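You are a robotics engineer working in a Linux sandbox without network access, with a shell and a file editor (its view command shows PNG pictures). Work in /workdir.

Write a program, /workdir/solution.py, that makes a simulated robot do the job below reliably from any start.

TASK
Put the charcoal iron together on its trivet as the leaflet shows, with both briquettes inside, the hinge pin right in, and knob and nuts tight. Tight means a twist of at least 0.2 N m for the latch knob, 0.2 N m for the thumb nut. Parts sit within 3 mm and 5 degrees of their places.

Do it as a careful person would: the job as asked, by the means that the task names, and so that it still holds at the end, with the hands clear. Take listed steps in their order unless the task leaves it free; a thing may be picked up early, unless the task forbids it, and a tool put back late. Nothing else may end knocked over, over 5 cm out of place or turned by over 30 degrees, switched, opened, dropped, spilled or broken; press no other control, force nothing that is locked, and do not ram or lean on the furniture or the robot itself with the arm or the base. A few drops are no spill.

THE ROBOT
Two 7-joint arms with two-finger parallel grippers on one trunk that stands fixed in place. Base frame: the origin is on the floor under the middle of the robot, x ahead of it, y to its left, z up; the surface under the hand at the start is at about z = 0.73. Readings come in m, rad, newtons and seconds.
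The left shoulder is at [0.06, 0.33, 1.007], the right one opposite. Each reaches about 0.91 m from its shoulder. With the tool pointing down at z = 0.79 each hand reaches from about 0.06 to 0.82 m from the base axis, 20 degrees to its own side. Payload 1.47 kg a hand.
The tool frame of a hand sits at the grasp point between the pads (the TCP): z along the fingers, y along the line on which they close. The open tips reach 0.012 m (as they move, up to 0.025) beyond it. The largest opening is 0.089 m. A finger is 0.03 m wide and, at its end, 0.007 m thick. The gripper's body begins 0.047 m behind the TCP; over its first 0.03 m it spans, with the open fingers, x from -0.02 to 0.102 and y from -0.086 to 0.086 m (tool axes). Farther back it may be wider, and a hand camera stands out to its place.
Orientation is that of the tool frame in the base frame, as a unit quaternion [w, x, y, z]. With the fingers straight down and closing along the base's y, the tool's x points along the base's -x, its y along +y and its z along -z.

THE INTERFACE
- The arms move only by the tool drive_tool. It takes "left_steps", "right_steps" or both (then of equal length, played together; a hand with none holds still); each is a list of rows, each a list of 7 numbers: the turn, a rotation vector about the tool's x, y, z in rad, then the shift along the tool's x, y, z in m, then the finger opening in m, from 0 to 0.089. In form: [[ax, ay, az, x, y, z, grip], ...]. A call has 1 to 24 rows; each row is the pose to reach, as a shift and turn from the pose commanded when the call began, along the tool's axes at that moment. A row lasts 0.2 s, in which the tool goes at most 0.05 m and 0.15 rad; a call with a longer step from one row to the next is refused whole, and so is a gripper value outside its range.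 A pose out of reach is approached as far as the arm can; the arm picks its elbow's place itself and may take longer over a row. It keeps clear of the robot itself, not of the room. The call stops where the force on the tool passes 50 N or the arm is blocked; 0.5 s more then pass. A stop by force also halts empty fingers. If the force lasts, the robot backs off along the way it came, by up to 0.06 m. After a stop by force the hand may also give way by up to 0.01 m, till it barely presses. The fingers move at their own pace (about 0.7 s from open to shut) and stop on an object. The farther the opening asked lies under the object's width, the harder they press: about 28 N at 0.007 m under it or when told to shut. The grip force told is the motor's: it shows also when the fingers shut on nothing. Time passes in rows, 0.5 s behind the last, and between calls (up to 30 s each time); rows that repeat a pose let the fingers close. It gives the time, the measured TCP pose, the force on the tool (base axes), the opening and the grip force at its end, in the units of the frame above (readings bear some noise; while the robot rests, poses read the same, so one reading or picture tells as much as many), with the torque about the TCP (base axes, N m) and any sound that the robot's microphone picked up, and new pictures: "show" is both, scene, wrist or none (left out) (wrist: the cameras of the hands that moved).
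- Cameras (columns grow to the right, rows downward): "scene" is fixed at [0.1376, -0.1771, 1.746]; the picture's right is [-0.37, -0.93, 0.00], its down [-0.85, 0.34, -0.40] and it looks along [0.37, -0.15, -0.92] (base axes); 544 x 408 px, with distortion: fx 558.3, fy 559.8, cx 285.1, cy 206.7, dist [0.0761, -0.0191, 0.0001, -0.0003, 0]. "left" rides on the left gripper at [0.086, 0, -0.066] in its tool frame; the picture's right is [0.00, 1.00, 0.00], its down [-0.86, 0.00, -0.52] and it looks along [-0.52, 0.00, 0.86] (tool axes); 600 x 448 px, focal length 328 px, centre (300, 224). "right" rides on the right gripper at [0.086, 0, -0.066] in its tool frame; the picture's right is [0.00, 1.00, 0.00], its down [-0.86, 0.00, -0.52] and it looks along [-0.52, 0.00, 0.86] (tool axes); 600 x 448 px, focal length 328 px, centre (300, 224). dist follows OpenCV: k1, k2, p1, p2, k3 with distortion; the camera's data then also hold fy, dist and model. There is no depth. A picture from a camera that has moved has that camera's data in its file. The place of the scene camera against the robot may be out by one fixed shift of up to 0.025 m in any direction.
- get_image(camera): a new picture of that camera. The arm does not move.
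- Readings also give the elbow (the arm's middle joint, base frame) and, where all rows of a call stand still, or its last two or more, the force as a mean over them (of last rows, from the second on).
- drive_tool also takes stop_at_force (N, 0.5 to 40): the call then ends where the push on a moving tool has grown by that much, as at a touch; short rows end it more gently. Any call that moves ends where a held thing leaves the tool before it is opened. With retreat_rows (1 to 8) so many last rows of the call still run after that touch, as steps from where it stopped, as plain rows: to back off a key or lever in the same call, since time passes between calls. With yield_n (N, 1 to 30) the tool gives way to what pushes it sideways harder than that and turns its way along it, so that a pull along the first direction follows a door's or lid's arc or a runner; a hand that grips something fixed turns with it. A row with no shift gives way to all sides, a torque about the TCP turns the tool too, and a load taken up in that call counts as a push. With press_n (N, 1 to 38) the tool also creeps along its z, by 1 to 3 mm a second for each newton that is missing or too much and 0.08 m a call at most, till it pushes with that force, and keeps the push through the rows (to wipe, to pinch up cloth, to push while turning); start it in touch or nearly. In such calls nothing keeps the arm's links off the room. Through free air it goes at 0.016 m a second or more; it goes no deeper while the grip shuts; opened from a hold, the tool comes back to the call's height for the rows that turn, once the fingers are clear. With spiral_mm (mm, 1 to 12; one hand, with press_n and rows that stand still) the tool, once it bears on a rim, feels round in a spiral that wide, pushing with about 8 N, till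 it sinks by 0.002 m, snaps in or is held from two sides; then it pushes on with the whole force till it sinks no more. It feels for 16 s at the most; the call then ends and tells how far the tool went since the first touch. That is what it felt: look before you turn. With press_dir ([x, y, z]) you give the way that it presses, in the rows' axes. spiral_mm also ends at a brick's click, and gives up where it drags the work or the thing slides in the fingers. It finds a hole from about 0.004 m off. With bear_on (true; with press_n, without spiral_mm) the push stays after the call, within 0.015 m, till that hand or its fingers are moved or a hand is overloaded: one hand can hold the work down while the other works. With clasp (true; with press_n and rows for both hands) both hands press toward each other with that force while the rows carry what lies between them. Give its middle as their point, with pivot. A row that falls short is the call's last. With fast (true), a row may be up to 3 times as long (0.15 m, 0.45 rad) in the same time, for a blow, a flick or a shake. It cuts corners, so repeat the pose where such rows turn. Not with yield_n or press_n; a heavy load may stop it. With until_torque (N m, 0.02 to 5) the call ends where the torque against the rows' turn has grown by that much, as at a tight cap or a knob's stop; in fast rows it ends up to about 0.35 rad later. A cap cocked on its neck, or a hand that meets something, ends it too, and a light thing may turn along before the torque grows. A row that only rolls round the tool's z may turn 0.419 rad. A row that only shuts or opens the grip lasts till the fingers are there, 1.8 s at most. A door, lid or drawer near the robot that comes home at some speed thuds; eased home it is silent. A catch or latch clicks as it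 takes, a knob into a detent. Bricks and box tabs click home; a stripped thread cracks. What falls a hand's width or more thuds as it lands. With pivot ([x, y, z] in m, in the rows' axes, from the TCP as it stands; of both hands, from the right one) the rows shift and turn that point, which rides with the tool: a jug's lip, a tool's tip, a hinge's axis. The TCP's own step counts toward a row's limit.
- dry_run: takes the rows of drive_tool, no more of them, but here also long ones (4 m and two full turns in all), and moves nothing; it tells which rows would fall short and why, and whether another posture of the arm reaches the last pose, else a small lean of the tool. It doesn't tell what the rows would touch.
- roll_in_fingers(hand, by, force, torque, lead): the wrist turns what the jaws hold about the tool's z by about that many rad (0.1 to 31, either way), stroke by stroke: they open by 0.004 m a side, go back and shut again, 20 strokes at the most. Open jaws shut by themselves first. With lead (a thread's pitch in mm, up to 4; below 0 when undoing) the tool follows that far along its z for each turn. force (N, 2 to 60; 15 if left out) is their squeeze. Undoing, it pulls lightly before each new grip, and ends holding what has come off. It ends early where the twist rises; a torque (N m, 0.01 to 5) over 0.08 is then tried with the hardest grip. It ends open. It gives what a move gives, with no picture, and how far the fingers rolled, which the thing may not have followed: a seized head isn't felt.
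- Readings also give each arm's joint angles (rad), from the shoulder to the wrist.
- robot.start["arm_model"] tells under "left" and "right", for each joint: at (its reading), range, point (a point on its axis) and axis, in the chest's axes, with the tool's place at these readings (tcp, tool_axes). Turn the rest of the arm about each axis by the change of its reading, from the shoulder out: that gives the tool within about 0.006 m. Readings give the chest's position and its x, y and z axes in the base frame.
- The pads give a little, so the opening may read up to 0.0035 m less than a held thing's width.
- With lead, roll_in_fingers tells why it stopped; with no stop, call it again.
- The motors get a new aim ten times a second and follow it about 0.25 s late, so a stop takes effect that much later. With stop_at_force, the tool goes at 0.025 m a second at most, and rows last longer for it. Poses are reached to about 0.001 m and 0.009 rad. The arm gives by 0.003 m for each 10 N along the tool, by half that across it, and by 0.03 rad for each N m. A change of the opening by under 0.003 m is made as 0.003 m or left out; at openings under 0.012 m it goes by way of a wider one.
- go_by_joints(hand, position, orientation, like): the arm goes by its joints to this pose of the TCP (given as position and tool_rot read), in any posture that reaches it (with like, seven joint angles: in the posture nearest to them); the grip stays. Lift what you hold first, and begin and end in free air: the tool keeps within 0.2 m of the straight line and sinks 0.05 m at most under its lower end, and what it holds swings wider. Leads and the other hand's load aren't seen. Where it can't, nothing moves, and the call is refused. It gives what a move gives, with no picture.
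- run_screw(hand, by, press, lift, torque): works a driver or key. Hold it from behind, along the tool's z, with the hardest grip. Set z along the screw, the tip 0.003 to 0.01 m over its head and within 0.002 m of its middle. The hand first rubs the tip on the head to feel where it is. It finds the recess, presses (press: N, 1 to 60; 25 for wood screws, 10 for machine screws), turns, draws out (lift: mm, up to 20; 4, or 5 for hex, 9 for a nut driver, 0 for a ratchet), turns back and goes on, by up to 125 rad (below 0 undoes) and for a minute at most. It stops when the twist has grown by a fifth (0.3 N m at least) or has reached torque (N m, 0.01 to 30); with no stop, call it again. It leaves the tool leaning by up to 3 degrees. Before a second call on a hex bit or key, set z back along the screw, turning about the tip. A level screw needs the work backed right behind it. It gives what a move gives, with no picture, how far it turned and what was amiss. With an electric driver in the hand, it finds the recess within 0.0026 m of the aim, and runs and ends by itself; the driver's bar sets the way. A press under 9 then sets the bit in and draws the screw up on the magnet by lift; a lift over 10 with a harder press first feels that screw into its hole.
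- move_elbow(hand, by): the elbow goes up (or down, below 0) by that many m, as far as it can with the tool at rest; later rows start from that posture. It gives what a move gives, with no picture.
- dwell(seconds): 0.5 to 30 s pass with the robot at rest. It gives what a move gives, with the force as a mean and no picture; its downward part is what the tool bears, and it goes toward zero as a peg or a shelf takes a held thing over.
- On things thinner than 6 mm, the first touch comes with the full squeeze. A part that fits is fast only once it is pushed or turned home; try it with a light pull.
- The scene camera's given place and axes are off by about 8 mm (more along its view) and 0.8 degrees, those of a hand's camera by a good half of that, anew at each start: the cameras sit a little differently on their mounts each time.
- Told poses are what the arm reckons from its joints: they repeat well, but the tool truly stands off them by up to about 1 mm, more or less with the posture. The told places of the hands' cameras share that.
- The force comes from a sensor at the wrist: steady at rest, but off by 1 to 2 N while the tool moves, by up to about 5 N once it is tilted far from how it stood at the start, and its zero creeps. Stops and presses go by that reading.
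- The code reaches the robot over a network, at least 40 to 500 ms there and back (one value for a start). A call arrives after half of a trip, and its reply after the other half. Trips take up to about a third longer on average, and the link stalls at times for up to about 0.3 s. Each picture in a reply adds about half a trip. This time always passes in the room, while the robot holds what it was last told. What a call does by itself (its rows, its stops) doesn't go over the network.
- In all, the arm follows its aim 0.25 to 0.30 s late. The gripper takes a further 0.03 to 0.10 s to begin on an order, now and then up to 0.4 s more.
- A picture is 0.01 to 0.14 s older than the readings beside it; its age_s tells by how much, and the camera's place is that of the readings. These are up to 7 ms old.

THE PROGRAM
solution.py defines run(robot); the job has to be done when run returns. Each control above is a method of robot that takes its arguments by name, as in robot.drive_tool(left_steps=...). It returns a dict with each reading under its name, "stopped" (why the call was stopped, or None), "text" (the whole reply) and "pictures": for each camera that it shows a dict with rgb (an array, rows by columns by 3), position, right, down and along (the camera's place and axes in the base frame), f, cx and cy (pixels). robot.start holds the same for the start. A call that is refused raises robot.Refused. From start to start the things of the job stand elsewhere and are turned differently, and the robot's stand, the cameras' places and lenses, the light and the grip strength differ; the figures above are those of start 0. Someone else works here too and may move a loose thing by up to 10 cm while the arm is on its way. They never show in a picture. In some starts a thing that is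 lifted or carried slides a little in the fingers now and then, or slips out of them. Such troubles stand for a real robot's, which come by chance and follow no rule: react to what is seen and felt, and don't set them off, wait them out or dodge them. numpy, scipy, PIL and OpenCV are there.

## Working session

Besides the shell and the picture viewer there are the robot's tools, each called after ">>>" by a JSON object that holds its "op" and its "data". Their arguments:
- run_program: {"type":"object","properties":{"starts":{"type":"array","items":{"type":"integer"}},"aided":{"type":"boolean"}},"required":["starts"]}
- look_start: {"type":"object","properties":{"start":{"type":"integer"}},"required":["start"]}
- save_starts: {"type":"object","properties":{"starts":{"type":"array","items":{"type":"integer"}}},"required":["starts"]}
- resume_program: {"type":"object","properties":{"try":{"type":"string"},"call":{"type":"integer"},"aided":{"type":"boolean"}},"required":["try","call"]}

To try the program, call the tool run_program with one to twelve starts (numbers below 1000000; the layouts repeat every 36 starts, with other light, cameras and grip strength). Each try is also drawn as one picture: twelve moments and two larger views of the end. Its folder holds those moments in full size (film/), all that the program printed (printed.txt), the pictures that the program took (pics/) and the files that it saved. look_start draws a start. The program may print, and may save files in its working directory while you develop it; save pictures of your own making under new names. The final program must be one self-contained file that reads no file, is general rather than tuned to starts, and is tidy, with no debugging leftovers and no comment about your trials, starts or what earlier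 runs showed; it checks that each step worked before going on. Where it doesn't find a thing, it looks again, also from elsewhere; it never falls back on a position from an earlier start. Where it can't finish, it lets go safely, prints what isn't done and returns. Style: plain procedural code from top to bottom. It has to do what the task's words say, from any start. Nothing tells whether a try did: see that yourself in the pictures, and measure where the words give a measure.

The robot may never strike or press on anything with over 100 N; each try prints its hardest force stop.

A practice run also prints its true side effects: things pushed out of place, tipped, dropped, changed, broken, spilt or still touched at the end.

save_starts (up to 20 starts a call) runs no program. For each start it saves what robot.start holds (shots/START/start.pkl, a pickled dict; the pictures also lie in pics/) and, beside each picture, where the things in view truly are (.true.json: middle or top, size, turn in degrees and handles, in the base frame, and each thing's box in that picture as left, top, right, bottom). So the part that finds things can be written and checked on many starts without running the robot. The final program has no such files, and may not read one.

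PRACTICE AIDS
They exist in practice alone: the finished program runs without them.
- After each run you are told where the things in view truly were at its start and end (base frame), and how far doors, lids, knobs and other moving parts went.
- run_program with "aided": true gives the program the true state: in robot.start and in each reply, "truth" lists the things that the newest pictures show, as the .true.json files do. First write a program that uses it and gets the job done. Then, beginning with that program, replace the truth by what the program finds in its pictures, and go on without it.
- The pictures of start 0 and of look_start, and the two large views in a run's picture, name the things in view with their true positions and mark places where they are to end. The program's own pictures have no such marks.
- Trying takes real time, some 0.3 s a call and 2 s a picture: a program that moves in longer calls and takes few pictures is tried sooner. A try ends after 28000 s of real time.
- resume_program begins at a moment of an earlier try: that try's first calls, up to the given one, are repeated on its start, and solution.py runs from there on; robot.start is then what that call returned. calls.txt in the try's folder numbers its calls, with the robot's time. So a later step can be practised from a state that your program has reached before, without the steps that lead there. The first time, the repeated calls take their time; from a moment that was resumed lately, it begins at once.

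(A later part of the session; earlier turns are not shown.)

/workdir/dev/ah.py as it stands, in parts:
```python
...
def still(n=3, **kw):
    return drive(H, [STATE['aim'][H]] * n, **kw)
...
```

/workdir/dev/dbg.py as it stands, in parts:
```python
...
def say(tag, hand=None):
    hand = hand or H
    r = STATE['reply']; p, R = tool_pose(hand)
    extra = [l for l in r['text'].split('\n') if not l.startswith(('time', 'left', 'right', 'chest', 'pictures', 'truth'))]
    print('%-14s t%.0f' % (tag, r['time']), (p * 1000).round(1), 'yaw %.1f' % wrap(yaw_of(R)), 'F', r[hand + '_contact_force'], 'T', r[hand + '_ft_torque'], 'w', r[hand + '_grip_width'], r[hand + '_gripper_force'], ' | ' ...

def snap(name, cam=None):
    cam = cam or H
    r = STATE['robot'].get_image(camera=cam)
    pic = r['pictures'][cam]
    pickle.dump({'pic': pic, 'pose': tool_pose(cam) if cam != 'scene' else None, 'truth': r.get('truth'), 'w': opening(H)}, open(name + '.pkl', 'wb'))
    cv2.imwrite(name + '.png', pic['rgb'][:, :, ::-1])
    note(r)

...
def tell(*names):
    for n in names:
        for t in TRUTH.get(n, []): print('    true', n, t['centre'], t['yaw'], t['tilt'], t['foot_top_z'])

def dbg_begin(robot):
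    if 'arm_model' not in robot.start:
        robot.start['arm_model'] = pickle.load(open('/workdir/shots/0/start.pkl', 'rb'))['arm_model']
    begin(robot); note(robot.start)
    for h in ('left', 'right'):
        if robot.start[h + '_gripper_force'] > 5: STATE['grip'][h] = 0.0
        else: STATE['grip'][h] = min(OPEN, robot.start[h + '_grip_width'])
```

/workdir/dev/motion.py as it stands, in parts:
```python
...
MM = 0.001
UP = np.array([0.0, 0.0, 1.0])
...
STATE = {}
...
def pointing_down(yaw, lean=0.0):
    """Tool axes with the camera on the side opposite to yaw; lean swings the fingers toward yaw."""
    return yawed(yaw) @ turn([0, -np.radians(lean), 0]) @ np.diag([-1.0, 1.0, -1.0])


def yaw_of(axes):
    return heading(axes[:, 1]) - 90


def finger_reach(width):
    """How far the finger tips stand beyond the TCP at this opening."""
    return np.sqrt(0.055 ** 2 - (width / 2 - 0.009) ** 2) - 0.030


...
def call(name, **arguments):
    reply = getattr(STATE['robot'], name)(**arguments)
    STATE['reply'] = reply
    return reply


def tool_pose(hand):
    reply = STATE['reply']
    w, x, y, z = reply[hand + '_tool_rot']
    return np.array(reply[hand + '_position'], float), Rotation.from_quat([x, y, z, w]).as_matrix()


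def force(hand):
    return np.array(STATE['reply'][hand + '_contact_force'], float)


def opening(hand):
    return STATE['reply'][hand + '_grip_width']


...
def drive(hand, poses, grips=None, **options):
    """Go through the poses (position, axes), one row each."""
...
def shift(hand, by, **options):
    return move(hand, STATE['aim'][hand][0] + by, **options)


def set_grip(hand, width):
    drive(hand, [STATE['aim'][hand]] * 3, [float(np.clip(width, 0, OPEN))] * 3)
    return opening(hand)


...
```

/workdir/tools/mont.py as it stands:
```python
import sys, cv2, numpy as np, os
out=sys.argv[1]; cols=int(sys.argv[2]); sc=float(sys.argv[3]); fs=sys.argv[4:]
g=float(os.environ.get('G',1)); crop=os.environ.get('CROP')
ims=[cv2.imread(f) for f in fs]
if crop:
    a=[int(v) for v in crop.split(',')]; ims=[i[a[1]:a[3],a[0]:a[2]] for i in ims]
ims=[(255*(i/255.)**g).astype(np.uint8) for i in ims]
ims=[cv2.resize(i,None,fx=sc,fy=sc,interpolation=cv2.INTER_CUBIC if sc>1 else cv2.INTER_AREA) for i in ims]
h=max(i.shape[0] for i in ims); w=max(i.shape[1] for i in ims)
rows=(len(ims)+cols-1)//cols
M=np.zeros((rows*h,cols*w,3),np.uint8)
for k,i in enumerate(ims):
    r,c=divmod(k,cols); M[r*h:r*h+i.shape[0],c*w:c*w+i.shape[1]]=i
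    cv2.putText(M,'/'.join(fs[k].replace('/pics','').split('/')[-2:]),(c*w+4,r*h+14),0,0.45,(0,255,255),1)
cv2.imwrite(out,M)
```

View /workdir/tmp/m.png

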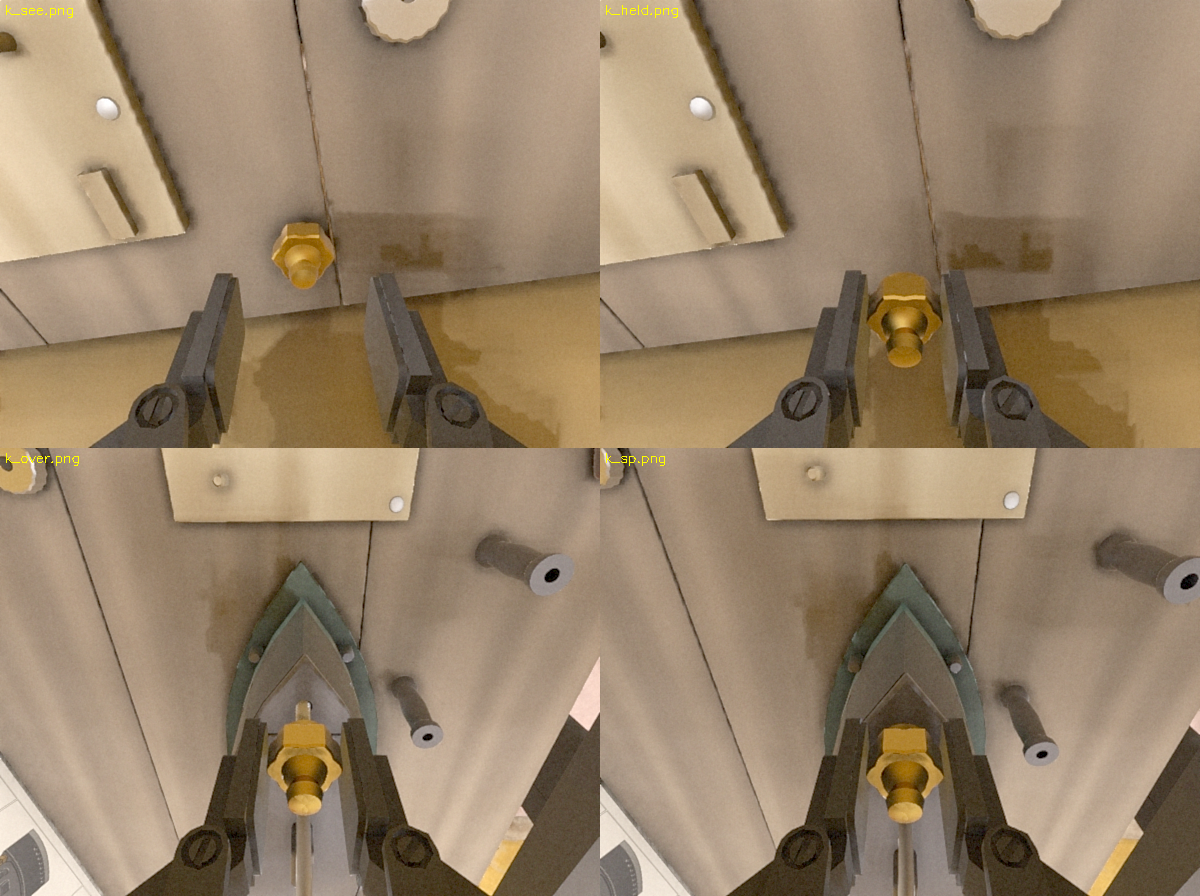

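```bash
cd /workdir && ls && cat dev/motion.py
```

```text
dev
pics
runs
shots
solution.py
start0
tmp
tools
import numpy as np
import cv2
from scipy.spatial.transform import Rotation

MM = 0.001
UP = np.array([0.0, 0.0, 1.0])
OPEN = 0.089
STATE = {}


# ---------------------------------------------------------------- geometry

def turn(vector):
    return Rotation.from_rotvec(vector).as_matrix()


def turn_vector(matrix):
    return Rotation.from_matrix(matrix).as_rotvec()


def yawed(degrees):
    return turn(np.radians(degrees) * UP)


def heading(vector):
    return np.degrees(np.arctan2(vector[1], vector[0]))


def wrap(degrees, period=360.0):
    return (degrees + period / 2) % period - period / 2


def pointing_down(yaw, lean=0.0):
    """Tool axes with the camera on the side opposite to yaw; lean swings the fingers toward yaw."""
    return yawed(yaw) @ turn([0, -np.radians(lean), 0]) @ np.diag([-1.0, 1.0, -1.0])


def yaw_of(axes):
    return heading(axes[:, 1]) - 90


def finger_reach(width):
    """How far the finger tips stand beyond the TCP at this opening."""
    return np.sqrt(0.055 ** 2 - (width / 2 - 0.009) ** 2) - 0.030


# ---------------------------------------------------------------- moving

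def call(name, **arguments):
    reply = getattr(STATE['robot'], name)(**arguments)
    STATE['reply'] = reply
    return reply


def tool_pose(hand):
    reply = STATE['reply']
    w, x, y, z = reply[hand + '_tool_rot']
    return np.array(reply[hand + '_position'], float), Rotation.from_quat([x, y, z, w]).as_matrix()


def force(hand):
    return np.array(STATE['reply'][hand + '_contact_force'], float)


def opening(hand):
    return STATE['reply'][hand + '_grip_width']


def track(hand, position, axes):
    """Keep the estimate of the commanded pose, from which all rows count, in step with the readings."""
    seen, seen_axes = tool_pose(hand)
    slip, twist = seen - position, turn_vector(seen_axes @ axes.T)
    lost = STATE['reply']['stopped'] or np.linalg.norm(slip) > 1.5 * MM or np.linalg.norm(twist) > 0.015
    gain = 1.0 if lost else 0.25
    STATE['aim'][hand] = position + gain * slip, turn(gain * twist) @ axes


def drive(hand, poses, grips=None, **options):
    """Go through the poses (position, axes), one row each."""
    grips = grips or [STATE['grip'][hand]] * len(poses)
    for first in range(0, len(poses), 24):
        origin, frame = STATE['aim'][hand]
        part = list(zip(poses, grips))[first:first + 24]
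        rows = [[float(v) for v in (*turn_vector(frame.T @ axes), *(frame.T @ (position - origin)), grip)]
                for (position, axes), grip in part]
        reply = call('drive_tool', **{hand + '_steps': rows}, **options)
        STATE['grip'][hand] = part[-1][1]
        track(hand, *part[-1][0])
        if reply['stopped']:
            break
    return reply


def move(hand, position=None, axes=None, step=0.04, rest=1, **options):
    """Straight move; a short turn goes with it."""
    start, frame = STATE['aim'][hand]
    position = start if position is None else np.asarray(position, float)
    twist = np.zeros(3) if axes is None else turn_vector(axes @ frame.T)
    count = int(max(np.linalg.norm(position - start) / step, np.linalg.norm(twist) / 0.13)) + 1
    shares = [k / count for k in range(1, count + 1)] + [1.0] * rest
    return drive(hand, [(start + s * (position - start), turn(s * twist) @ frame) for s in shares], **options)


def shift(hand, by, **options):
    return move(hand, STATE['aim'][hand][0] + by, **options)


def set_grip(hand, width):
    drive(hand, [STATE['aim'][hand]] * 3, [float(np.clip(width, 0, OPEN))] * 3)
    return opening(hand)


def joint_pose(hand, angles):
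    model = STATE['model'][hand]
    axes, place = np.eye(3), STATE['chest'].copy()
    points, directions = [], []
    for axis, point, change in zip(np.array(model['axis']), np.array(model['point']), angles - np.array(model['at'])):
        points.append(axes @ point + place)
        directions.append(axes @ axis)
        step = turn(axis * change)
        place = place + axes @ (point - step @ point)
        axes = axes @ step
    return axes @ model['tcp'] + place, axes @ np.array(model['tool_axes']).T, np.array(points), np.array(directions)


def shoulder(hand):
    return STATE['chest'] + STATE['model'][hand]['point'][0]


def wrist_roll(hand, position, axes):
    """Degrees by which the last joint stands off the middle of its range."""
    return wrap(yaw_of(axes) - heading(position - shoulder(hand)) - 180)


def posture(hand, position, axes):
    """Elbow-up joint angles for a pose, or None where it is out of reach."""
    model = STATE['model'][hand]
    low, high = np.array(model['range']).T
    base = np.radians(heading(position - shoulder(hand))) * model['axis'][0][2]
    angles = np.array([base, 0.2, 0.0, 1.6, 0.0, 1.4, -np.radians(wrist_roll(hand, position, axes))])
    for _ in range(60):
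        place, frame, points, directions = joint_pose(hand, angles)
        error = np.r_[position - place, 0.3 * turn_vector(axes @ frame.T)]
        if np.linalg.norm(error) < 0.5 * MM:
            return angles
        jacobian = np.vstack([np.cross(directions, place - points).T, 0.3 * directions.T]) * [1, 1, 0.2, 1, 1, 1, 1]
        change = jacobian.T @ np.linalg.solve(jacobian @ jacobian.T + 1e-4 * np.eye(6), error) * [1, 1, 0.2, 1, 1, 1, 1]
        angles = np.clip(angles + change / max(1.0, abs(change).max() / 0.3), low + 0.1, high - 0.1)
    return None


def go_by_posture(hand, position, axes):
    angles = posture(hand, position, axes)
    x, y, z, w = Rotation.from_matrix(axes).as_quat()
    call('go_by_joints', hand=hand, position=[float(v) for v in position], orientation=[float(v) for v in (w, x, y, z)],
         like=[float(v) for v in angles])
    track(hand, position, axes)


def glide(hand, position, axes, step=0.045, **options):
    """Straight move on which the wrist rolls the way that its range allows."""
    start, frame = STATE['aim'][hand]
    swing = wrap(heading(position - shoulder(hand)) - heading(start - shoulder(hand)))
    swing += wrist_roll(hand, position, axes) - wrist_roll(hand, start, frame)
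    lean = turn_vector(yawed(-swing) @ axes @ frame.T)
    count = int(max(np.linalg.norm(position - start) / step, (np.radians(abs(swing)) + np.linalg.norm(lean)) / 0.14)) + 1
    shares = [k / count for k in range(1, count + 1)] + [1.0]
    return drive(hand, [(start + s * (position - start), yawed(s * swing) @ turn(s * lean) @ frame) for s in shares], **options)


def begin(robot):
    STATE.update(robot=robot, reply=robot.start, model=robot.start['arm_model'], chest=np.array(robot.start['chest position']))
    STATE['aim'] = {hand: tool_pose(hand) for hand in ('left', 'right')}
    STATE['grip'] = {hand: OPEN for hand in ('left', 'right')}
```

```bash
cd /workdir && cat dev/dbg.py dev/ah.py dev/a5.py; ls dev runs
```

```text
import pickle
H = 'right'
def say(tag, hand=None):
    hand = hand or H
    r = STATE['reply']; p, R = tool_pose(hand)
    extra = [l for l in r['text'].split('\n') if not l.startswith(('time', 'left', 'right', 'chest', 'pictures', 'truth'))]
    print('%-14s t%.0f' % (tag, r['time']), (p * 1000).round(1), 'yaw %.1f' % wrap(yaw_of(R)), 'F', r[hand + '_contact_force'], 'T', r[hand + '_ft_torque'], 'w', r[hand + '_grip_width'], r[hand + '_gripper_force'], ' | '.join(extra)[:400])

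def snap(name, cam=None):
    cam = cam or H
    r = STATE['robot'].get_image(camera=cam)
    pic = r['pictures'][cam]
    pickle.dump({'pic': pic, 'pose': tool_pose(cam) if cam != 'scene' else None, 'truth': r.get('truth'), 'w': opening(H)}, open(name + '.pkl', 'wb'))
    cv2.imwrite(name + '.png', pic['rgb'][:, :, ::-1])
    note(r)

TRUTH = {}
def note(r):
    names = {}
    for t in r.get('truth') or []:
        names.setdefault(t['name'], []).append(t)
    TRUTH.update(names)

def tell(*names):
    for n in names:
        for t in TRUTH.get(n, []): print('    true', n, t['centre'], t['yaw'], t['tilt'], t['foot_top_z'])

def dbg_begin(robot):
    if 'arm_model' not in robot.start:
        robot.start['arm_model'] = pickle.load(open('/workdir/shots/0/start.pkl', 'rb'))['arm_model']
    begin(robot); note(robot.start)
    for h in ('left', 'right'):
        if robot.start[h + '_gripper_force'] > 5: STATE['grip'][h] = 0.0
        else: STATE['grip'][h] = min(OPEN, robot.start[h + '_grip_width'])

BODY = np.array([0.460, -0.293 + 0.0885, 0.747]); BR = yawed(-90)
def body(x, y, z): return BODY + BR @ (np.array([x, y, z]) * MM)
def best_yaw(p, yaw, period, p2=None, dyaw=0):
    c = [yaw + k * period for k in range(int(360 / period))]
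    return min(c, key=lambda a: max(abs(wrist_roll(H, p, pointing_down(a))), abs(wrist_roll(H, p2, pointing_down(a + dyaw))) if p2 is not None else 0))
def over(p, R, z=0.93):
    a = STATE['aim'][H][0]
    if a[2] < z: move(H, [a[0], a[1], z])
    glide(H, np.array([p[0], p[1], z]), R)

def pick(tip, yaw, width, slack=0.02, z=0.93):
    p = np.array(tip) + UP * finger_reach(width)
    set_grip(H, width + slack)
    over(p, pointing_down(yaw), z)
    move(H, p + UP * 0.04)
    move(H, p, stop_at_force=4); say('down')
    set_grip(H, 0); say('grip')
    shift(H, UP * 0.03, step=0.015); say('lifted')
    return p

def still(n=3, **kw):
    return drive(H, [STATE['aim'][H]] * n, **kw)
def probe(contact, R, way=-UP, depth=0.004, f=1.2, tries=20, pitch=0.5):
    u = np.cross(way, [0.3, 0.5, 0.8]); u /= np.linalg.norm(u); v = np.cross(way, u)
    for k in range(tries):
        o = pitch * MM * np.sqrt(k) * (np.cos(2.4 * k) * u + np.sin(2.4 * k) * v)
        move(H, contact + o - way * 0.0025, R)
        t0 = np.array(STATE['reply']['right_ft_torque'])
        r = move(H, contact + o + way * depth, R, step=0.0004, rest=1, stop_at_force=f)
        b = tool_pose(H)[0] - contact
        print('  probe', k, (b * 1000).round(1), force(H), (STATE['reply']['right_ft_torque'] - t0).round(2), bool(r['stopped']))
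        if b @ way > depth - 0.001: return True
        shift(H, -way * 0.003)
    return False
def run(robot):
    dbg_begin(robot)
    shift(H, [-0.02, 0, 0])
    k = np.array([0.579, -0.607, 0.7345])
    over(k, pointing_down(260), 0.97)
    set_grip(H, 0.045); move(H, k + UP * 0.06, stop_at_force=5); snap('k_see')
    pick(k, 260, 0.024, z=0.85); snap('k_held'); tell('latch knob')
    R = pointing_down(90)
    seat = body(172, 0, 77) + UP * (0.0045 + finger_reach(0.024)) + [0, 0.0005, 0]
    over(seat, R, 0.97)
    move(H, seat + UP * 0.02); snap('k_over'); tell('latch knob', 'charcoal iron body')
    move(H, seat, step=0.0007, stop_at_force=3); say('touch'); print(seat); snap('k_touch'); tell('latch knob')
    still(3, press_n=8, spiral_mm=3); say('spiral'); snap('k_sp'); tell('latch knob'); snap('k_scene', 'scene')
dev:
a1.py
a2.py
a3.py
a4.py
a5.py
ah.py
base.py
dbg.py
e1.py
e2.py
e3.py
e4.py
e5.py
kin.py
motion.py

runs:
002_start1
003_start0
004_start0
005_start0
006_start0
007_start0
008_start0
009_start0
010_start0
011_start0
012_start0
013_start0
014_start0
```

```bash
cd /workdir && tail -15 runs/014_start0/calls.txt | cut -c1-260; cat runs/014_start0/printed.txt | tail -30 | cut -c1-400; ls runs/014_start0 runs/014_start0/* | head -60
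```

```text
115 204.3 s drive_tool
116 205.6 s drive_tool
117 208.2 s drive_tool
118 209.7 s drive_tool
119 211.2 s drive_tool
120 211.5 s get_image
121 214.3 s drive_tool
122 220.4 s drive_tool
123 221.9 s drive_tool
124 222.2 s get_image
125 226.4 s drive_tool
126 226.6 s get_image
127 241.5 s drive_tool
128 241.7 s get_image
129 242.1 s get_image
down           t208 [ 579.3 -607.4  759.7] yaw -100.0 F [-0.2, 0.2, 0.0] T [-0.03, -0.02, 0.0] w 0.0451 0.0 
grip           t210 [ 579.1 -607.2  759.6] yaw -100.0 F [-0.2, 0.4, -0.2] T [-0.05, 0.0, 0.0] w 0.0264 28.6 
lifted         t211 [ 578.5 -607.5  789.5] yaw -100.0 F [-0.3, 0.2, -0.8] T [-0.03, -0.04, -0.01] w 0.0264 27.4 
    true latch knob [0.578, -0.607, 0.776] -10.0 0 [0.76, 0.791]
    true latch knob [0.459, -0.377, 0.86] -180.0 1 [0.844, 0.876]
    true charcoal iron body [0.461, -0.293, 0.791] -91.0 0 [0.747, 0.836]
touch          t226 [ 459.9 -375.1  864.2] yaw 89.8 F [-0.1, 0.3, -0.8] T [-0.03, -0.01, 0.0] w 0.0264 27.9 stopped in row 17 (right hand): the force on the tool changed by as much as was asked; the commanded pose now lies on the row's line, as far along as the tool got
[ 0.46       -0.376       0.85341812]
    true latch knob [0.46, -0.376, 0.85] -180.0 1 [0.835, 0.866]
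spiral         t242 [ 461.1 -374.4  856.2] yaw 89.8 F [-1.3, 1.0, 0.3] T [0.04, -0.04, 0.01] w 0.0264 27.4 the right tool went since the first touch: [0.0013, 0.0006, -0.0032] | stopped in row 3 (right hand): it sank and bears again, or is held from two sides; the commanded pose is now the measured one
    true latch knob [0.461, -0.376, 0.845] -180.0 0 [0.83, 0.861]
runs/014_start0/calls.txt
runs/014_start0/film.png
runs/014_start0/k_held.pkl
runs/014_start0/k_held.png
runs/014_start0/k_over.pkl
runs/014_start0/k_over.png
runs/014_start0/k_scene.pkl
runs/014_start0/k_scene.png
runs/014_start0/k_see.pkl
runs/014_start0/k_see.png
runs/014_start0/k_sp.pkl
runs/014_start0/k_sp.png
runs/014_start0/k_touch.pkl
runs/014_start0/k_touch.png
runs/014_start0/printed.txt
runs/014_start0/solution.py

runs/014_start0:
calls.txt
film
film.png
k_held.pkl
k_held.png
k_over.pkl
k_over.png
k_scene.pkl
k_scene.png
k_see.pkl
k_see.png
k_sp.pkl
k_sp.png
k_touch.pkl
k_touch.png
pics
printed.txt
solution.py

runs/014_start0/film:
00_183s.png
01_200s.png
02_200s.png
03_211s.png
04_211s.png
05_226s.png
06_226s.png
07_242s.png
08_242s.png
09_242s.png
10_242s.png
11_242s.png

runs/014_start0/pics:
144_right.json
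144_right.png
153_right.json
153_right.png
157_right.json
157_right.png
160_right.json
160_right.png
```

View /workdir/start0/pics/000_scene.png

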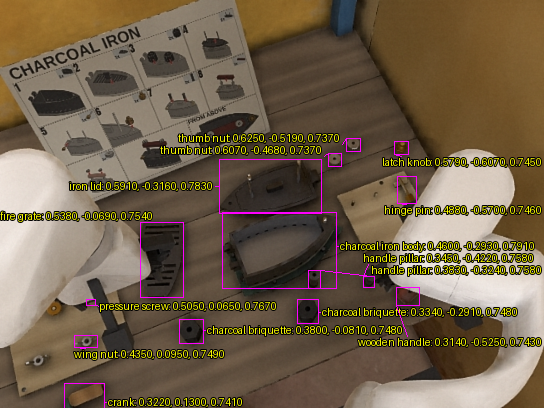

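```bash
cd /workdir && cat > dev/a6.py <<'EOF'
def run(robot):
    dbg_begin(robot)
    say('start')
    for by in (0.5, 1.05, 2.0, 6.3):
        r = call('roll_in_fingers', hand='right', by=by, lead=1.0, force=15)
        say('roll %.1f' % by); print({k: v for k, v in r.items() if k not in ('text', 'pictures', 'truth') and not k.startswith(('left', 'right', 'chest'))})
        snap('r%d' % int(by * 10)); tell('latch knob', 'charcoal iron body', 'iron lid')
EOF
cat dev/motion.py dev/dbg.py dev/ah.py dev/a6.py > solution.py
```

```text
(no output)
```

>>> {"op": "resume_program", "data": {"try": "runs/014_start0", "call": 127, "aided": true}}

```text
start 0: the program ran to its end; ended at 339 s after 8 calls; force stops 0; side effects: ci latch is still touched; picture: runs/015_start0/film.png
truly, at the start (base frame, m): fire grate middle [0.538, -0.069, 0.754], turned 160.0 degrees; charcoal briquette middle [0.38, -0.081, 0.748], turned -132.0 degrees; charcoal briquette middle [0.334, -0.291, 0.748], turned 91.0 degrees; iron lid middle [0.591, -0.316, 0.783], turned 87.0 degrees; hinge pin middle [0.488, -0.57, 0.746], turned -90.0 degrees; handle pillar middle [0.383, -0.324, 0.758], turned 15.0 degrees; handle pillar middle [0.345, -0.422, 0.758], turned 32.0 degrees; wooden handle middle [0.314, -0.525, 0.743], turned 111.0 degrees; latch knob middle [0.579, -0.607, 0.745], turned -10.0 degrees; thumb nut middle [0.607, -0.468, 0.737], turned 101.0 degrees; thumb nut middle [0.625, -0.519, 0.737], turned 146.0 degrees; charcoal iron body middle [0.46, -0.293, 0.791], turned -90.0 degrees; pressure screw middle [0.505, 0.065, 0.767], turned -90.0 degrees; wing nut middle [0.435, 0.095, 0.749], turned -90.0 degrees; spacer tube middle [0.58, 0.05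, 0.764], turned -90.0 degrees; crank middle [0.322, 0.13, 0.741], turned 0.0 degrees
truly, at the end (base frame, m): iron lid middle [0.459, -0.292, 0.866], turned -91.0 degrees; hinge pin middle [0.453, -0.193, 0.822], turned -92.0 degrees; handle pillar middle [0.383, -0.324, 0.758], turned 15.0 degrees; handle pillar middle [0.345, -0.422, 0.758], turned 32.0 degrees; wooden handle middle [0.314, -0.525, 0.743], turned 111.0 degrees; latch knob middle [0.459, -0.376, 0.845], turned 108.0 degrees; thumb nut middle [0.607, -0.468, 0.737], turned 101.0 degrees; thumb nut middle [0.625, -0.519, 0.737], turned 146.0 degrees; charcoal iron body middle [0.46, -0.292, 0.791], turned -91.0 degrees; upper roller middle [0.324, 0.44, 0.759], turned -180.0 degrees; lower roller middle [0.404, 0.426, 0.759], turned -180.0 degrees; wing nut middle [0.435, 0.18, 0.749], turned -90.0 degrees; thick washer middle [0.515, 0.195, 0.749], turned -90.0 degrees; crank middle [0.322, 0.13, 0.741], turned 0.0 degrees; coil spring middle [0.58, 0.2, 0.753], turned -90.0 degrees; thick washer middle [0.515, 0.135, 0.749], turned -90.0 degrees
start          t242 [ 461.  -374.5  856.4] yaw 89.8 F [-1.3, 1.0, 0.3] T [0.04, -0.04, 0.01] w 0.0264 28.3 the right tool went since the first touch: [0.0013, 0.0006, -0.0032] | stopped in row 3 (right hand): it sank and bears again, or is held from two sides; the commanded pose is now the measured one
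roll 0.5       t247 [ 461.7 -374.7  856.2] yaw 61.3 F [-0.1, 0.1, -0.4] T [-0.02, -0.02, -0.01] w 0.0392 0.1 fingers rolled: 0.506 | strokes: 1
{'stopped': None, 'time': 246.9, 'fingers rolled': 0.506, 'strokes': 1}
    true latch knob [0.461, -0.376, 0.845] 152.0 0 [0.83, 0.861]
    true charcoal iron body [0.461, -0.293, 0.791] -90.0 0 [0.747, 0.836]
    true iron lid [0.461, -0.293, 0.866] -90.0 0 [0.813, 0.919]
roll 1.1       t285 [ 463.9 -373.4  870.6] yaw -24.5 F [-0.5, -0.3, 0.4] T [0.07, -0.02, 0.02] w 0.0889 0.1 stopped: the force on the tool changed by as much as was asked; the commanded pose is now the measured one | fingers rolled: 0.367 | strokes: 1
{'stopped': 'the force on the tool changed by as much as was asked; the commanded pose is now the measured one', 'time': 285.4, 'fingers rolled': 0.367, 'strokes': 1}
    true latch knob [0.461, -0.377, 0.845] 117.0 0 [0.83, 0.861]
    true charcoal iron body [0.461, -0.293, 0.791] -90.0 0 [0.747, 0.836]
    true iron lid [0.461, -0.294, 0.866] -90.0 0 [0.813, 0.919]
roll 2.0       t336 [ 462.8 -376.8  884.5] yaw -20.2 F [-0.4, -0.2, 0.6] T [0.03, 0.0, 0.0] w 0.0 22.1 fingers rolled: 0.175 | strokes: 3 | stopped: the grip shut on nothing
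{'stopped': 'the grip shut on nothing', 'time': 335.9, 'fingers rolled': 0.175, 'strokes': 3}
    true latch knob [0.459, -0.376, 0.845] 108.0 0 [0.83, 0.861]
    true charcoal iron body [0.46, -0.292, 0.791] -91.0 0 [0.747, 0.836]
    true iron lid [0.459, -0.292, 0.866] -91.0 0 [0.813, 0.919]
roll 6.3       t338 [ 463.  -376.9  884.5] yaw -20.2 F [-0.2, -0.2, 0.1] T [0.02, -0.03, -0.01] w 0.0 21.5 fingers rolled: 0.0 | strokes: 0 | stopped: the jaws are shut, and hold nothing
{'stopped': 'the jaws are shut, and hold nothing', 'time': 338.5, 'fingers rolled': 0.0, 'strokes': 0}
    true latch knob [0.459, -0.376, 0.845] 108.0 0 [0.83, 0.861]
    true charcoal iron body [0.46, -0.292, 0.791] -91.0 0 [0.747, 0.836]
    true iron lid [0.459, -0.292, 0.866] -91.0 0 [0.813, 0.919]
```

View /workdir/runs/015_start0/film.png

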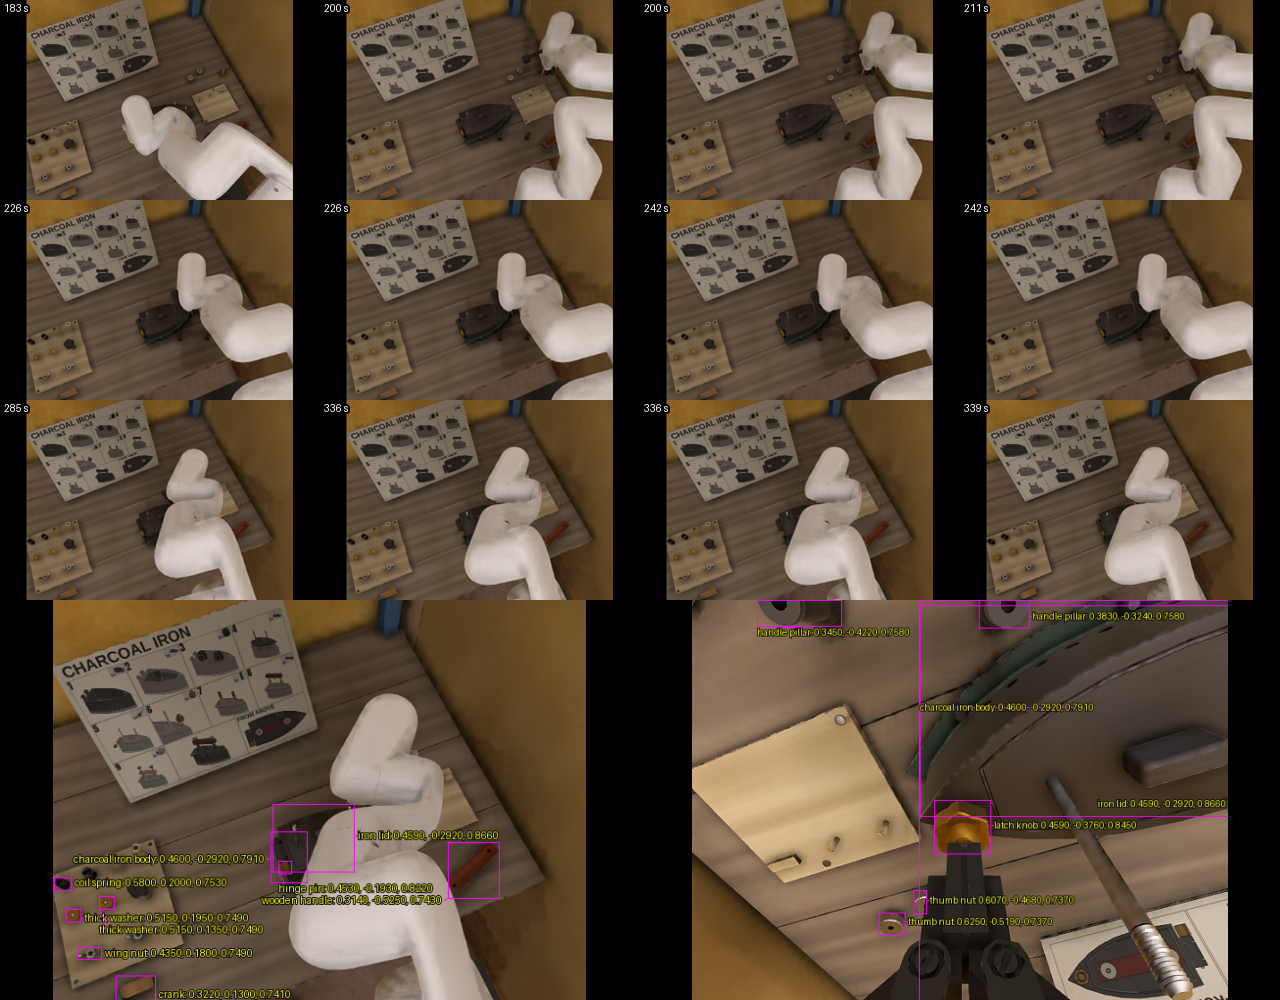

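```bash
cd /workdir && G=0.7 python3 tools/mont.py tmp/m.png 2 1 runs/014_start0/k_sp.png runs/015_start0/r5.png runs/015_start0/r10.png runs/015_start0/r20.png; ls runs/015_start0 runs/015_start0/film
```

```text
runs/015_start0:
calls.txt
film
film.png
pics
printed.txt
r10.pkl
r10.png
r20.pkl
r20.png
r5.pkl
r5.png
r63.pkl
r63.png
solution.py

runs/015_start0/film:
00_183s.png
01_200s.png
02_200s.png
03_211s.png
04_226s.png
05_226s.png
06_242s.png
07_242s.png
08_285s.png
09_336s.png
10_336s.png
11_339s.png
```

View /workdir/tmp/m.png

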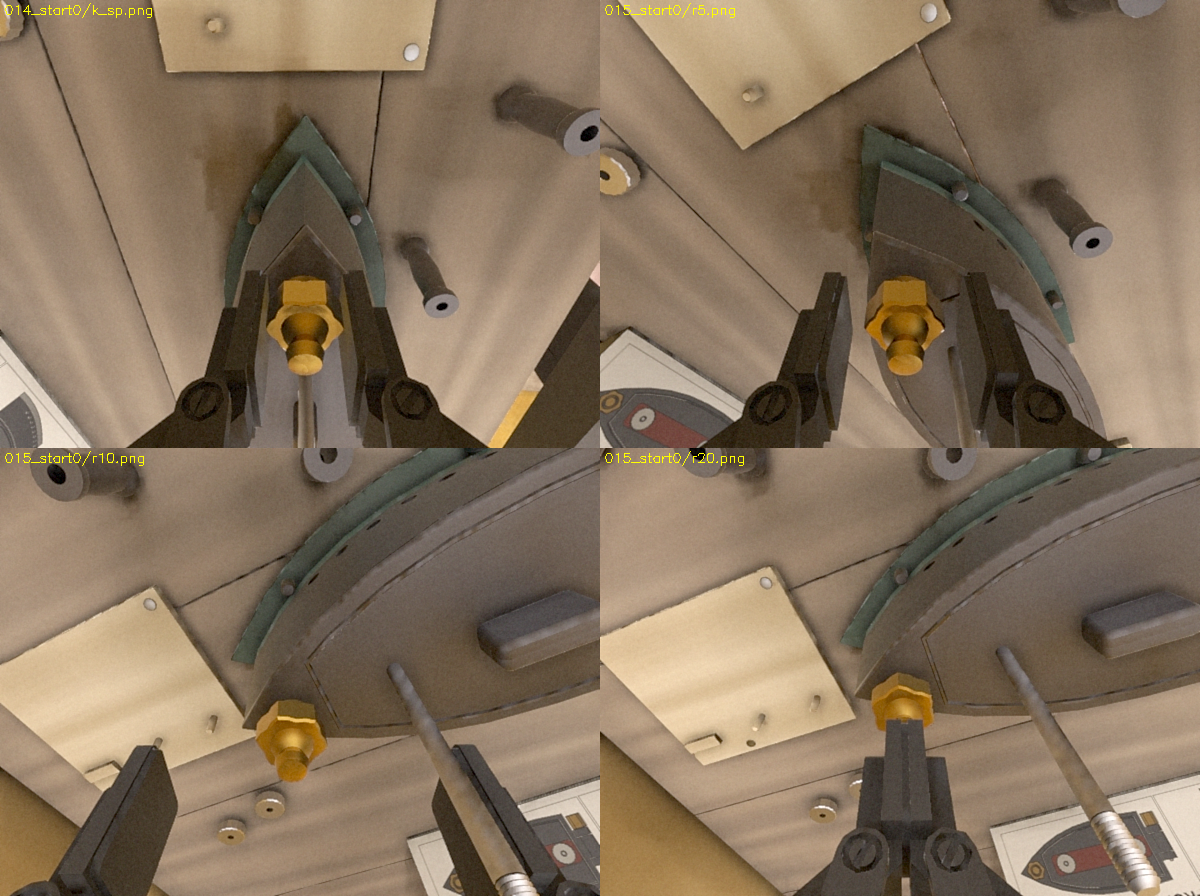

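```bash
cd /workdir
cat > dev/a6.py <<'EOF'
def stroke_rows(p, y0, y1):
    n = int(np.ceil(abs(y1 - y0) / 21))
    return [(p, pointing_down(y0 + (y1 - y0) * k / n)) for k in range(1, n + 1)]
def run(robot):
    dbg_begin(robot)
    say('start')
    p = STATE['aim'][H][0].copy()
    drive(H, stroke_rows(p, 90, 60) + [(p, pointing_down(60))], until_torque=0.3); say('first')
    y = 60
    for k in range(45):
        q = p.copy(); p[2] = 0.827 + finger_reach(0.0264)
        rows = [(q, pointing_down(y))] + stroke_rows(q, y, 120) + [(p, pointing_down(120))] * 5
        drive(H, rows, [0.036] * (len(rows) - 3) + [0.0] * 3)
        f0, t0 = force(H), STATE['reply']['right_ft_torque'][2]
        w = opening(H)
        r = drive(H, stroke_rows(p, 120, 60) + [(p, pointing_down(60))] * 2, until_torque=0.3)
        y = yaw_of(tool_pose(H)[1]) % 360
        print(k, 't%.0f' % r['time'], (p * 1000).round(1), 'w', w, f0, t0, '->', force(H), r['right_ft_torque'][2], 'yaw %.1f' % y, r['stopped'])
        if k % 6 == 5 or r['stopped']:
            snap('s%d' % k); tell('latch knob', 'charcoal iron body')
        if r['stopped']: break
        p[:2] += 0.08 * MM * (f0 + force(H))[:2] / 2
    still(3); say('hold')
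    set_grip(H, 0.036); say('open'); shift(H, UP * 0.08); snap('end'); tell('latch knob', 'charcoal iron body', 'iron lid')
EOF
cat dev/motion.py dev/dbg.py dev/ah.py dev/a6.py > solution.py
```

```text
(no output)
```

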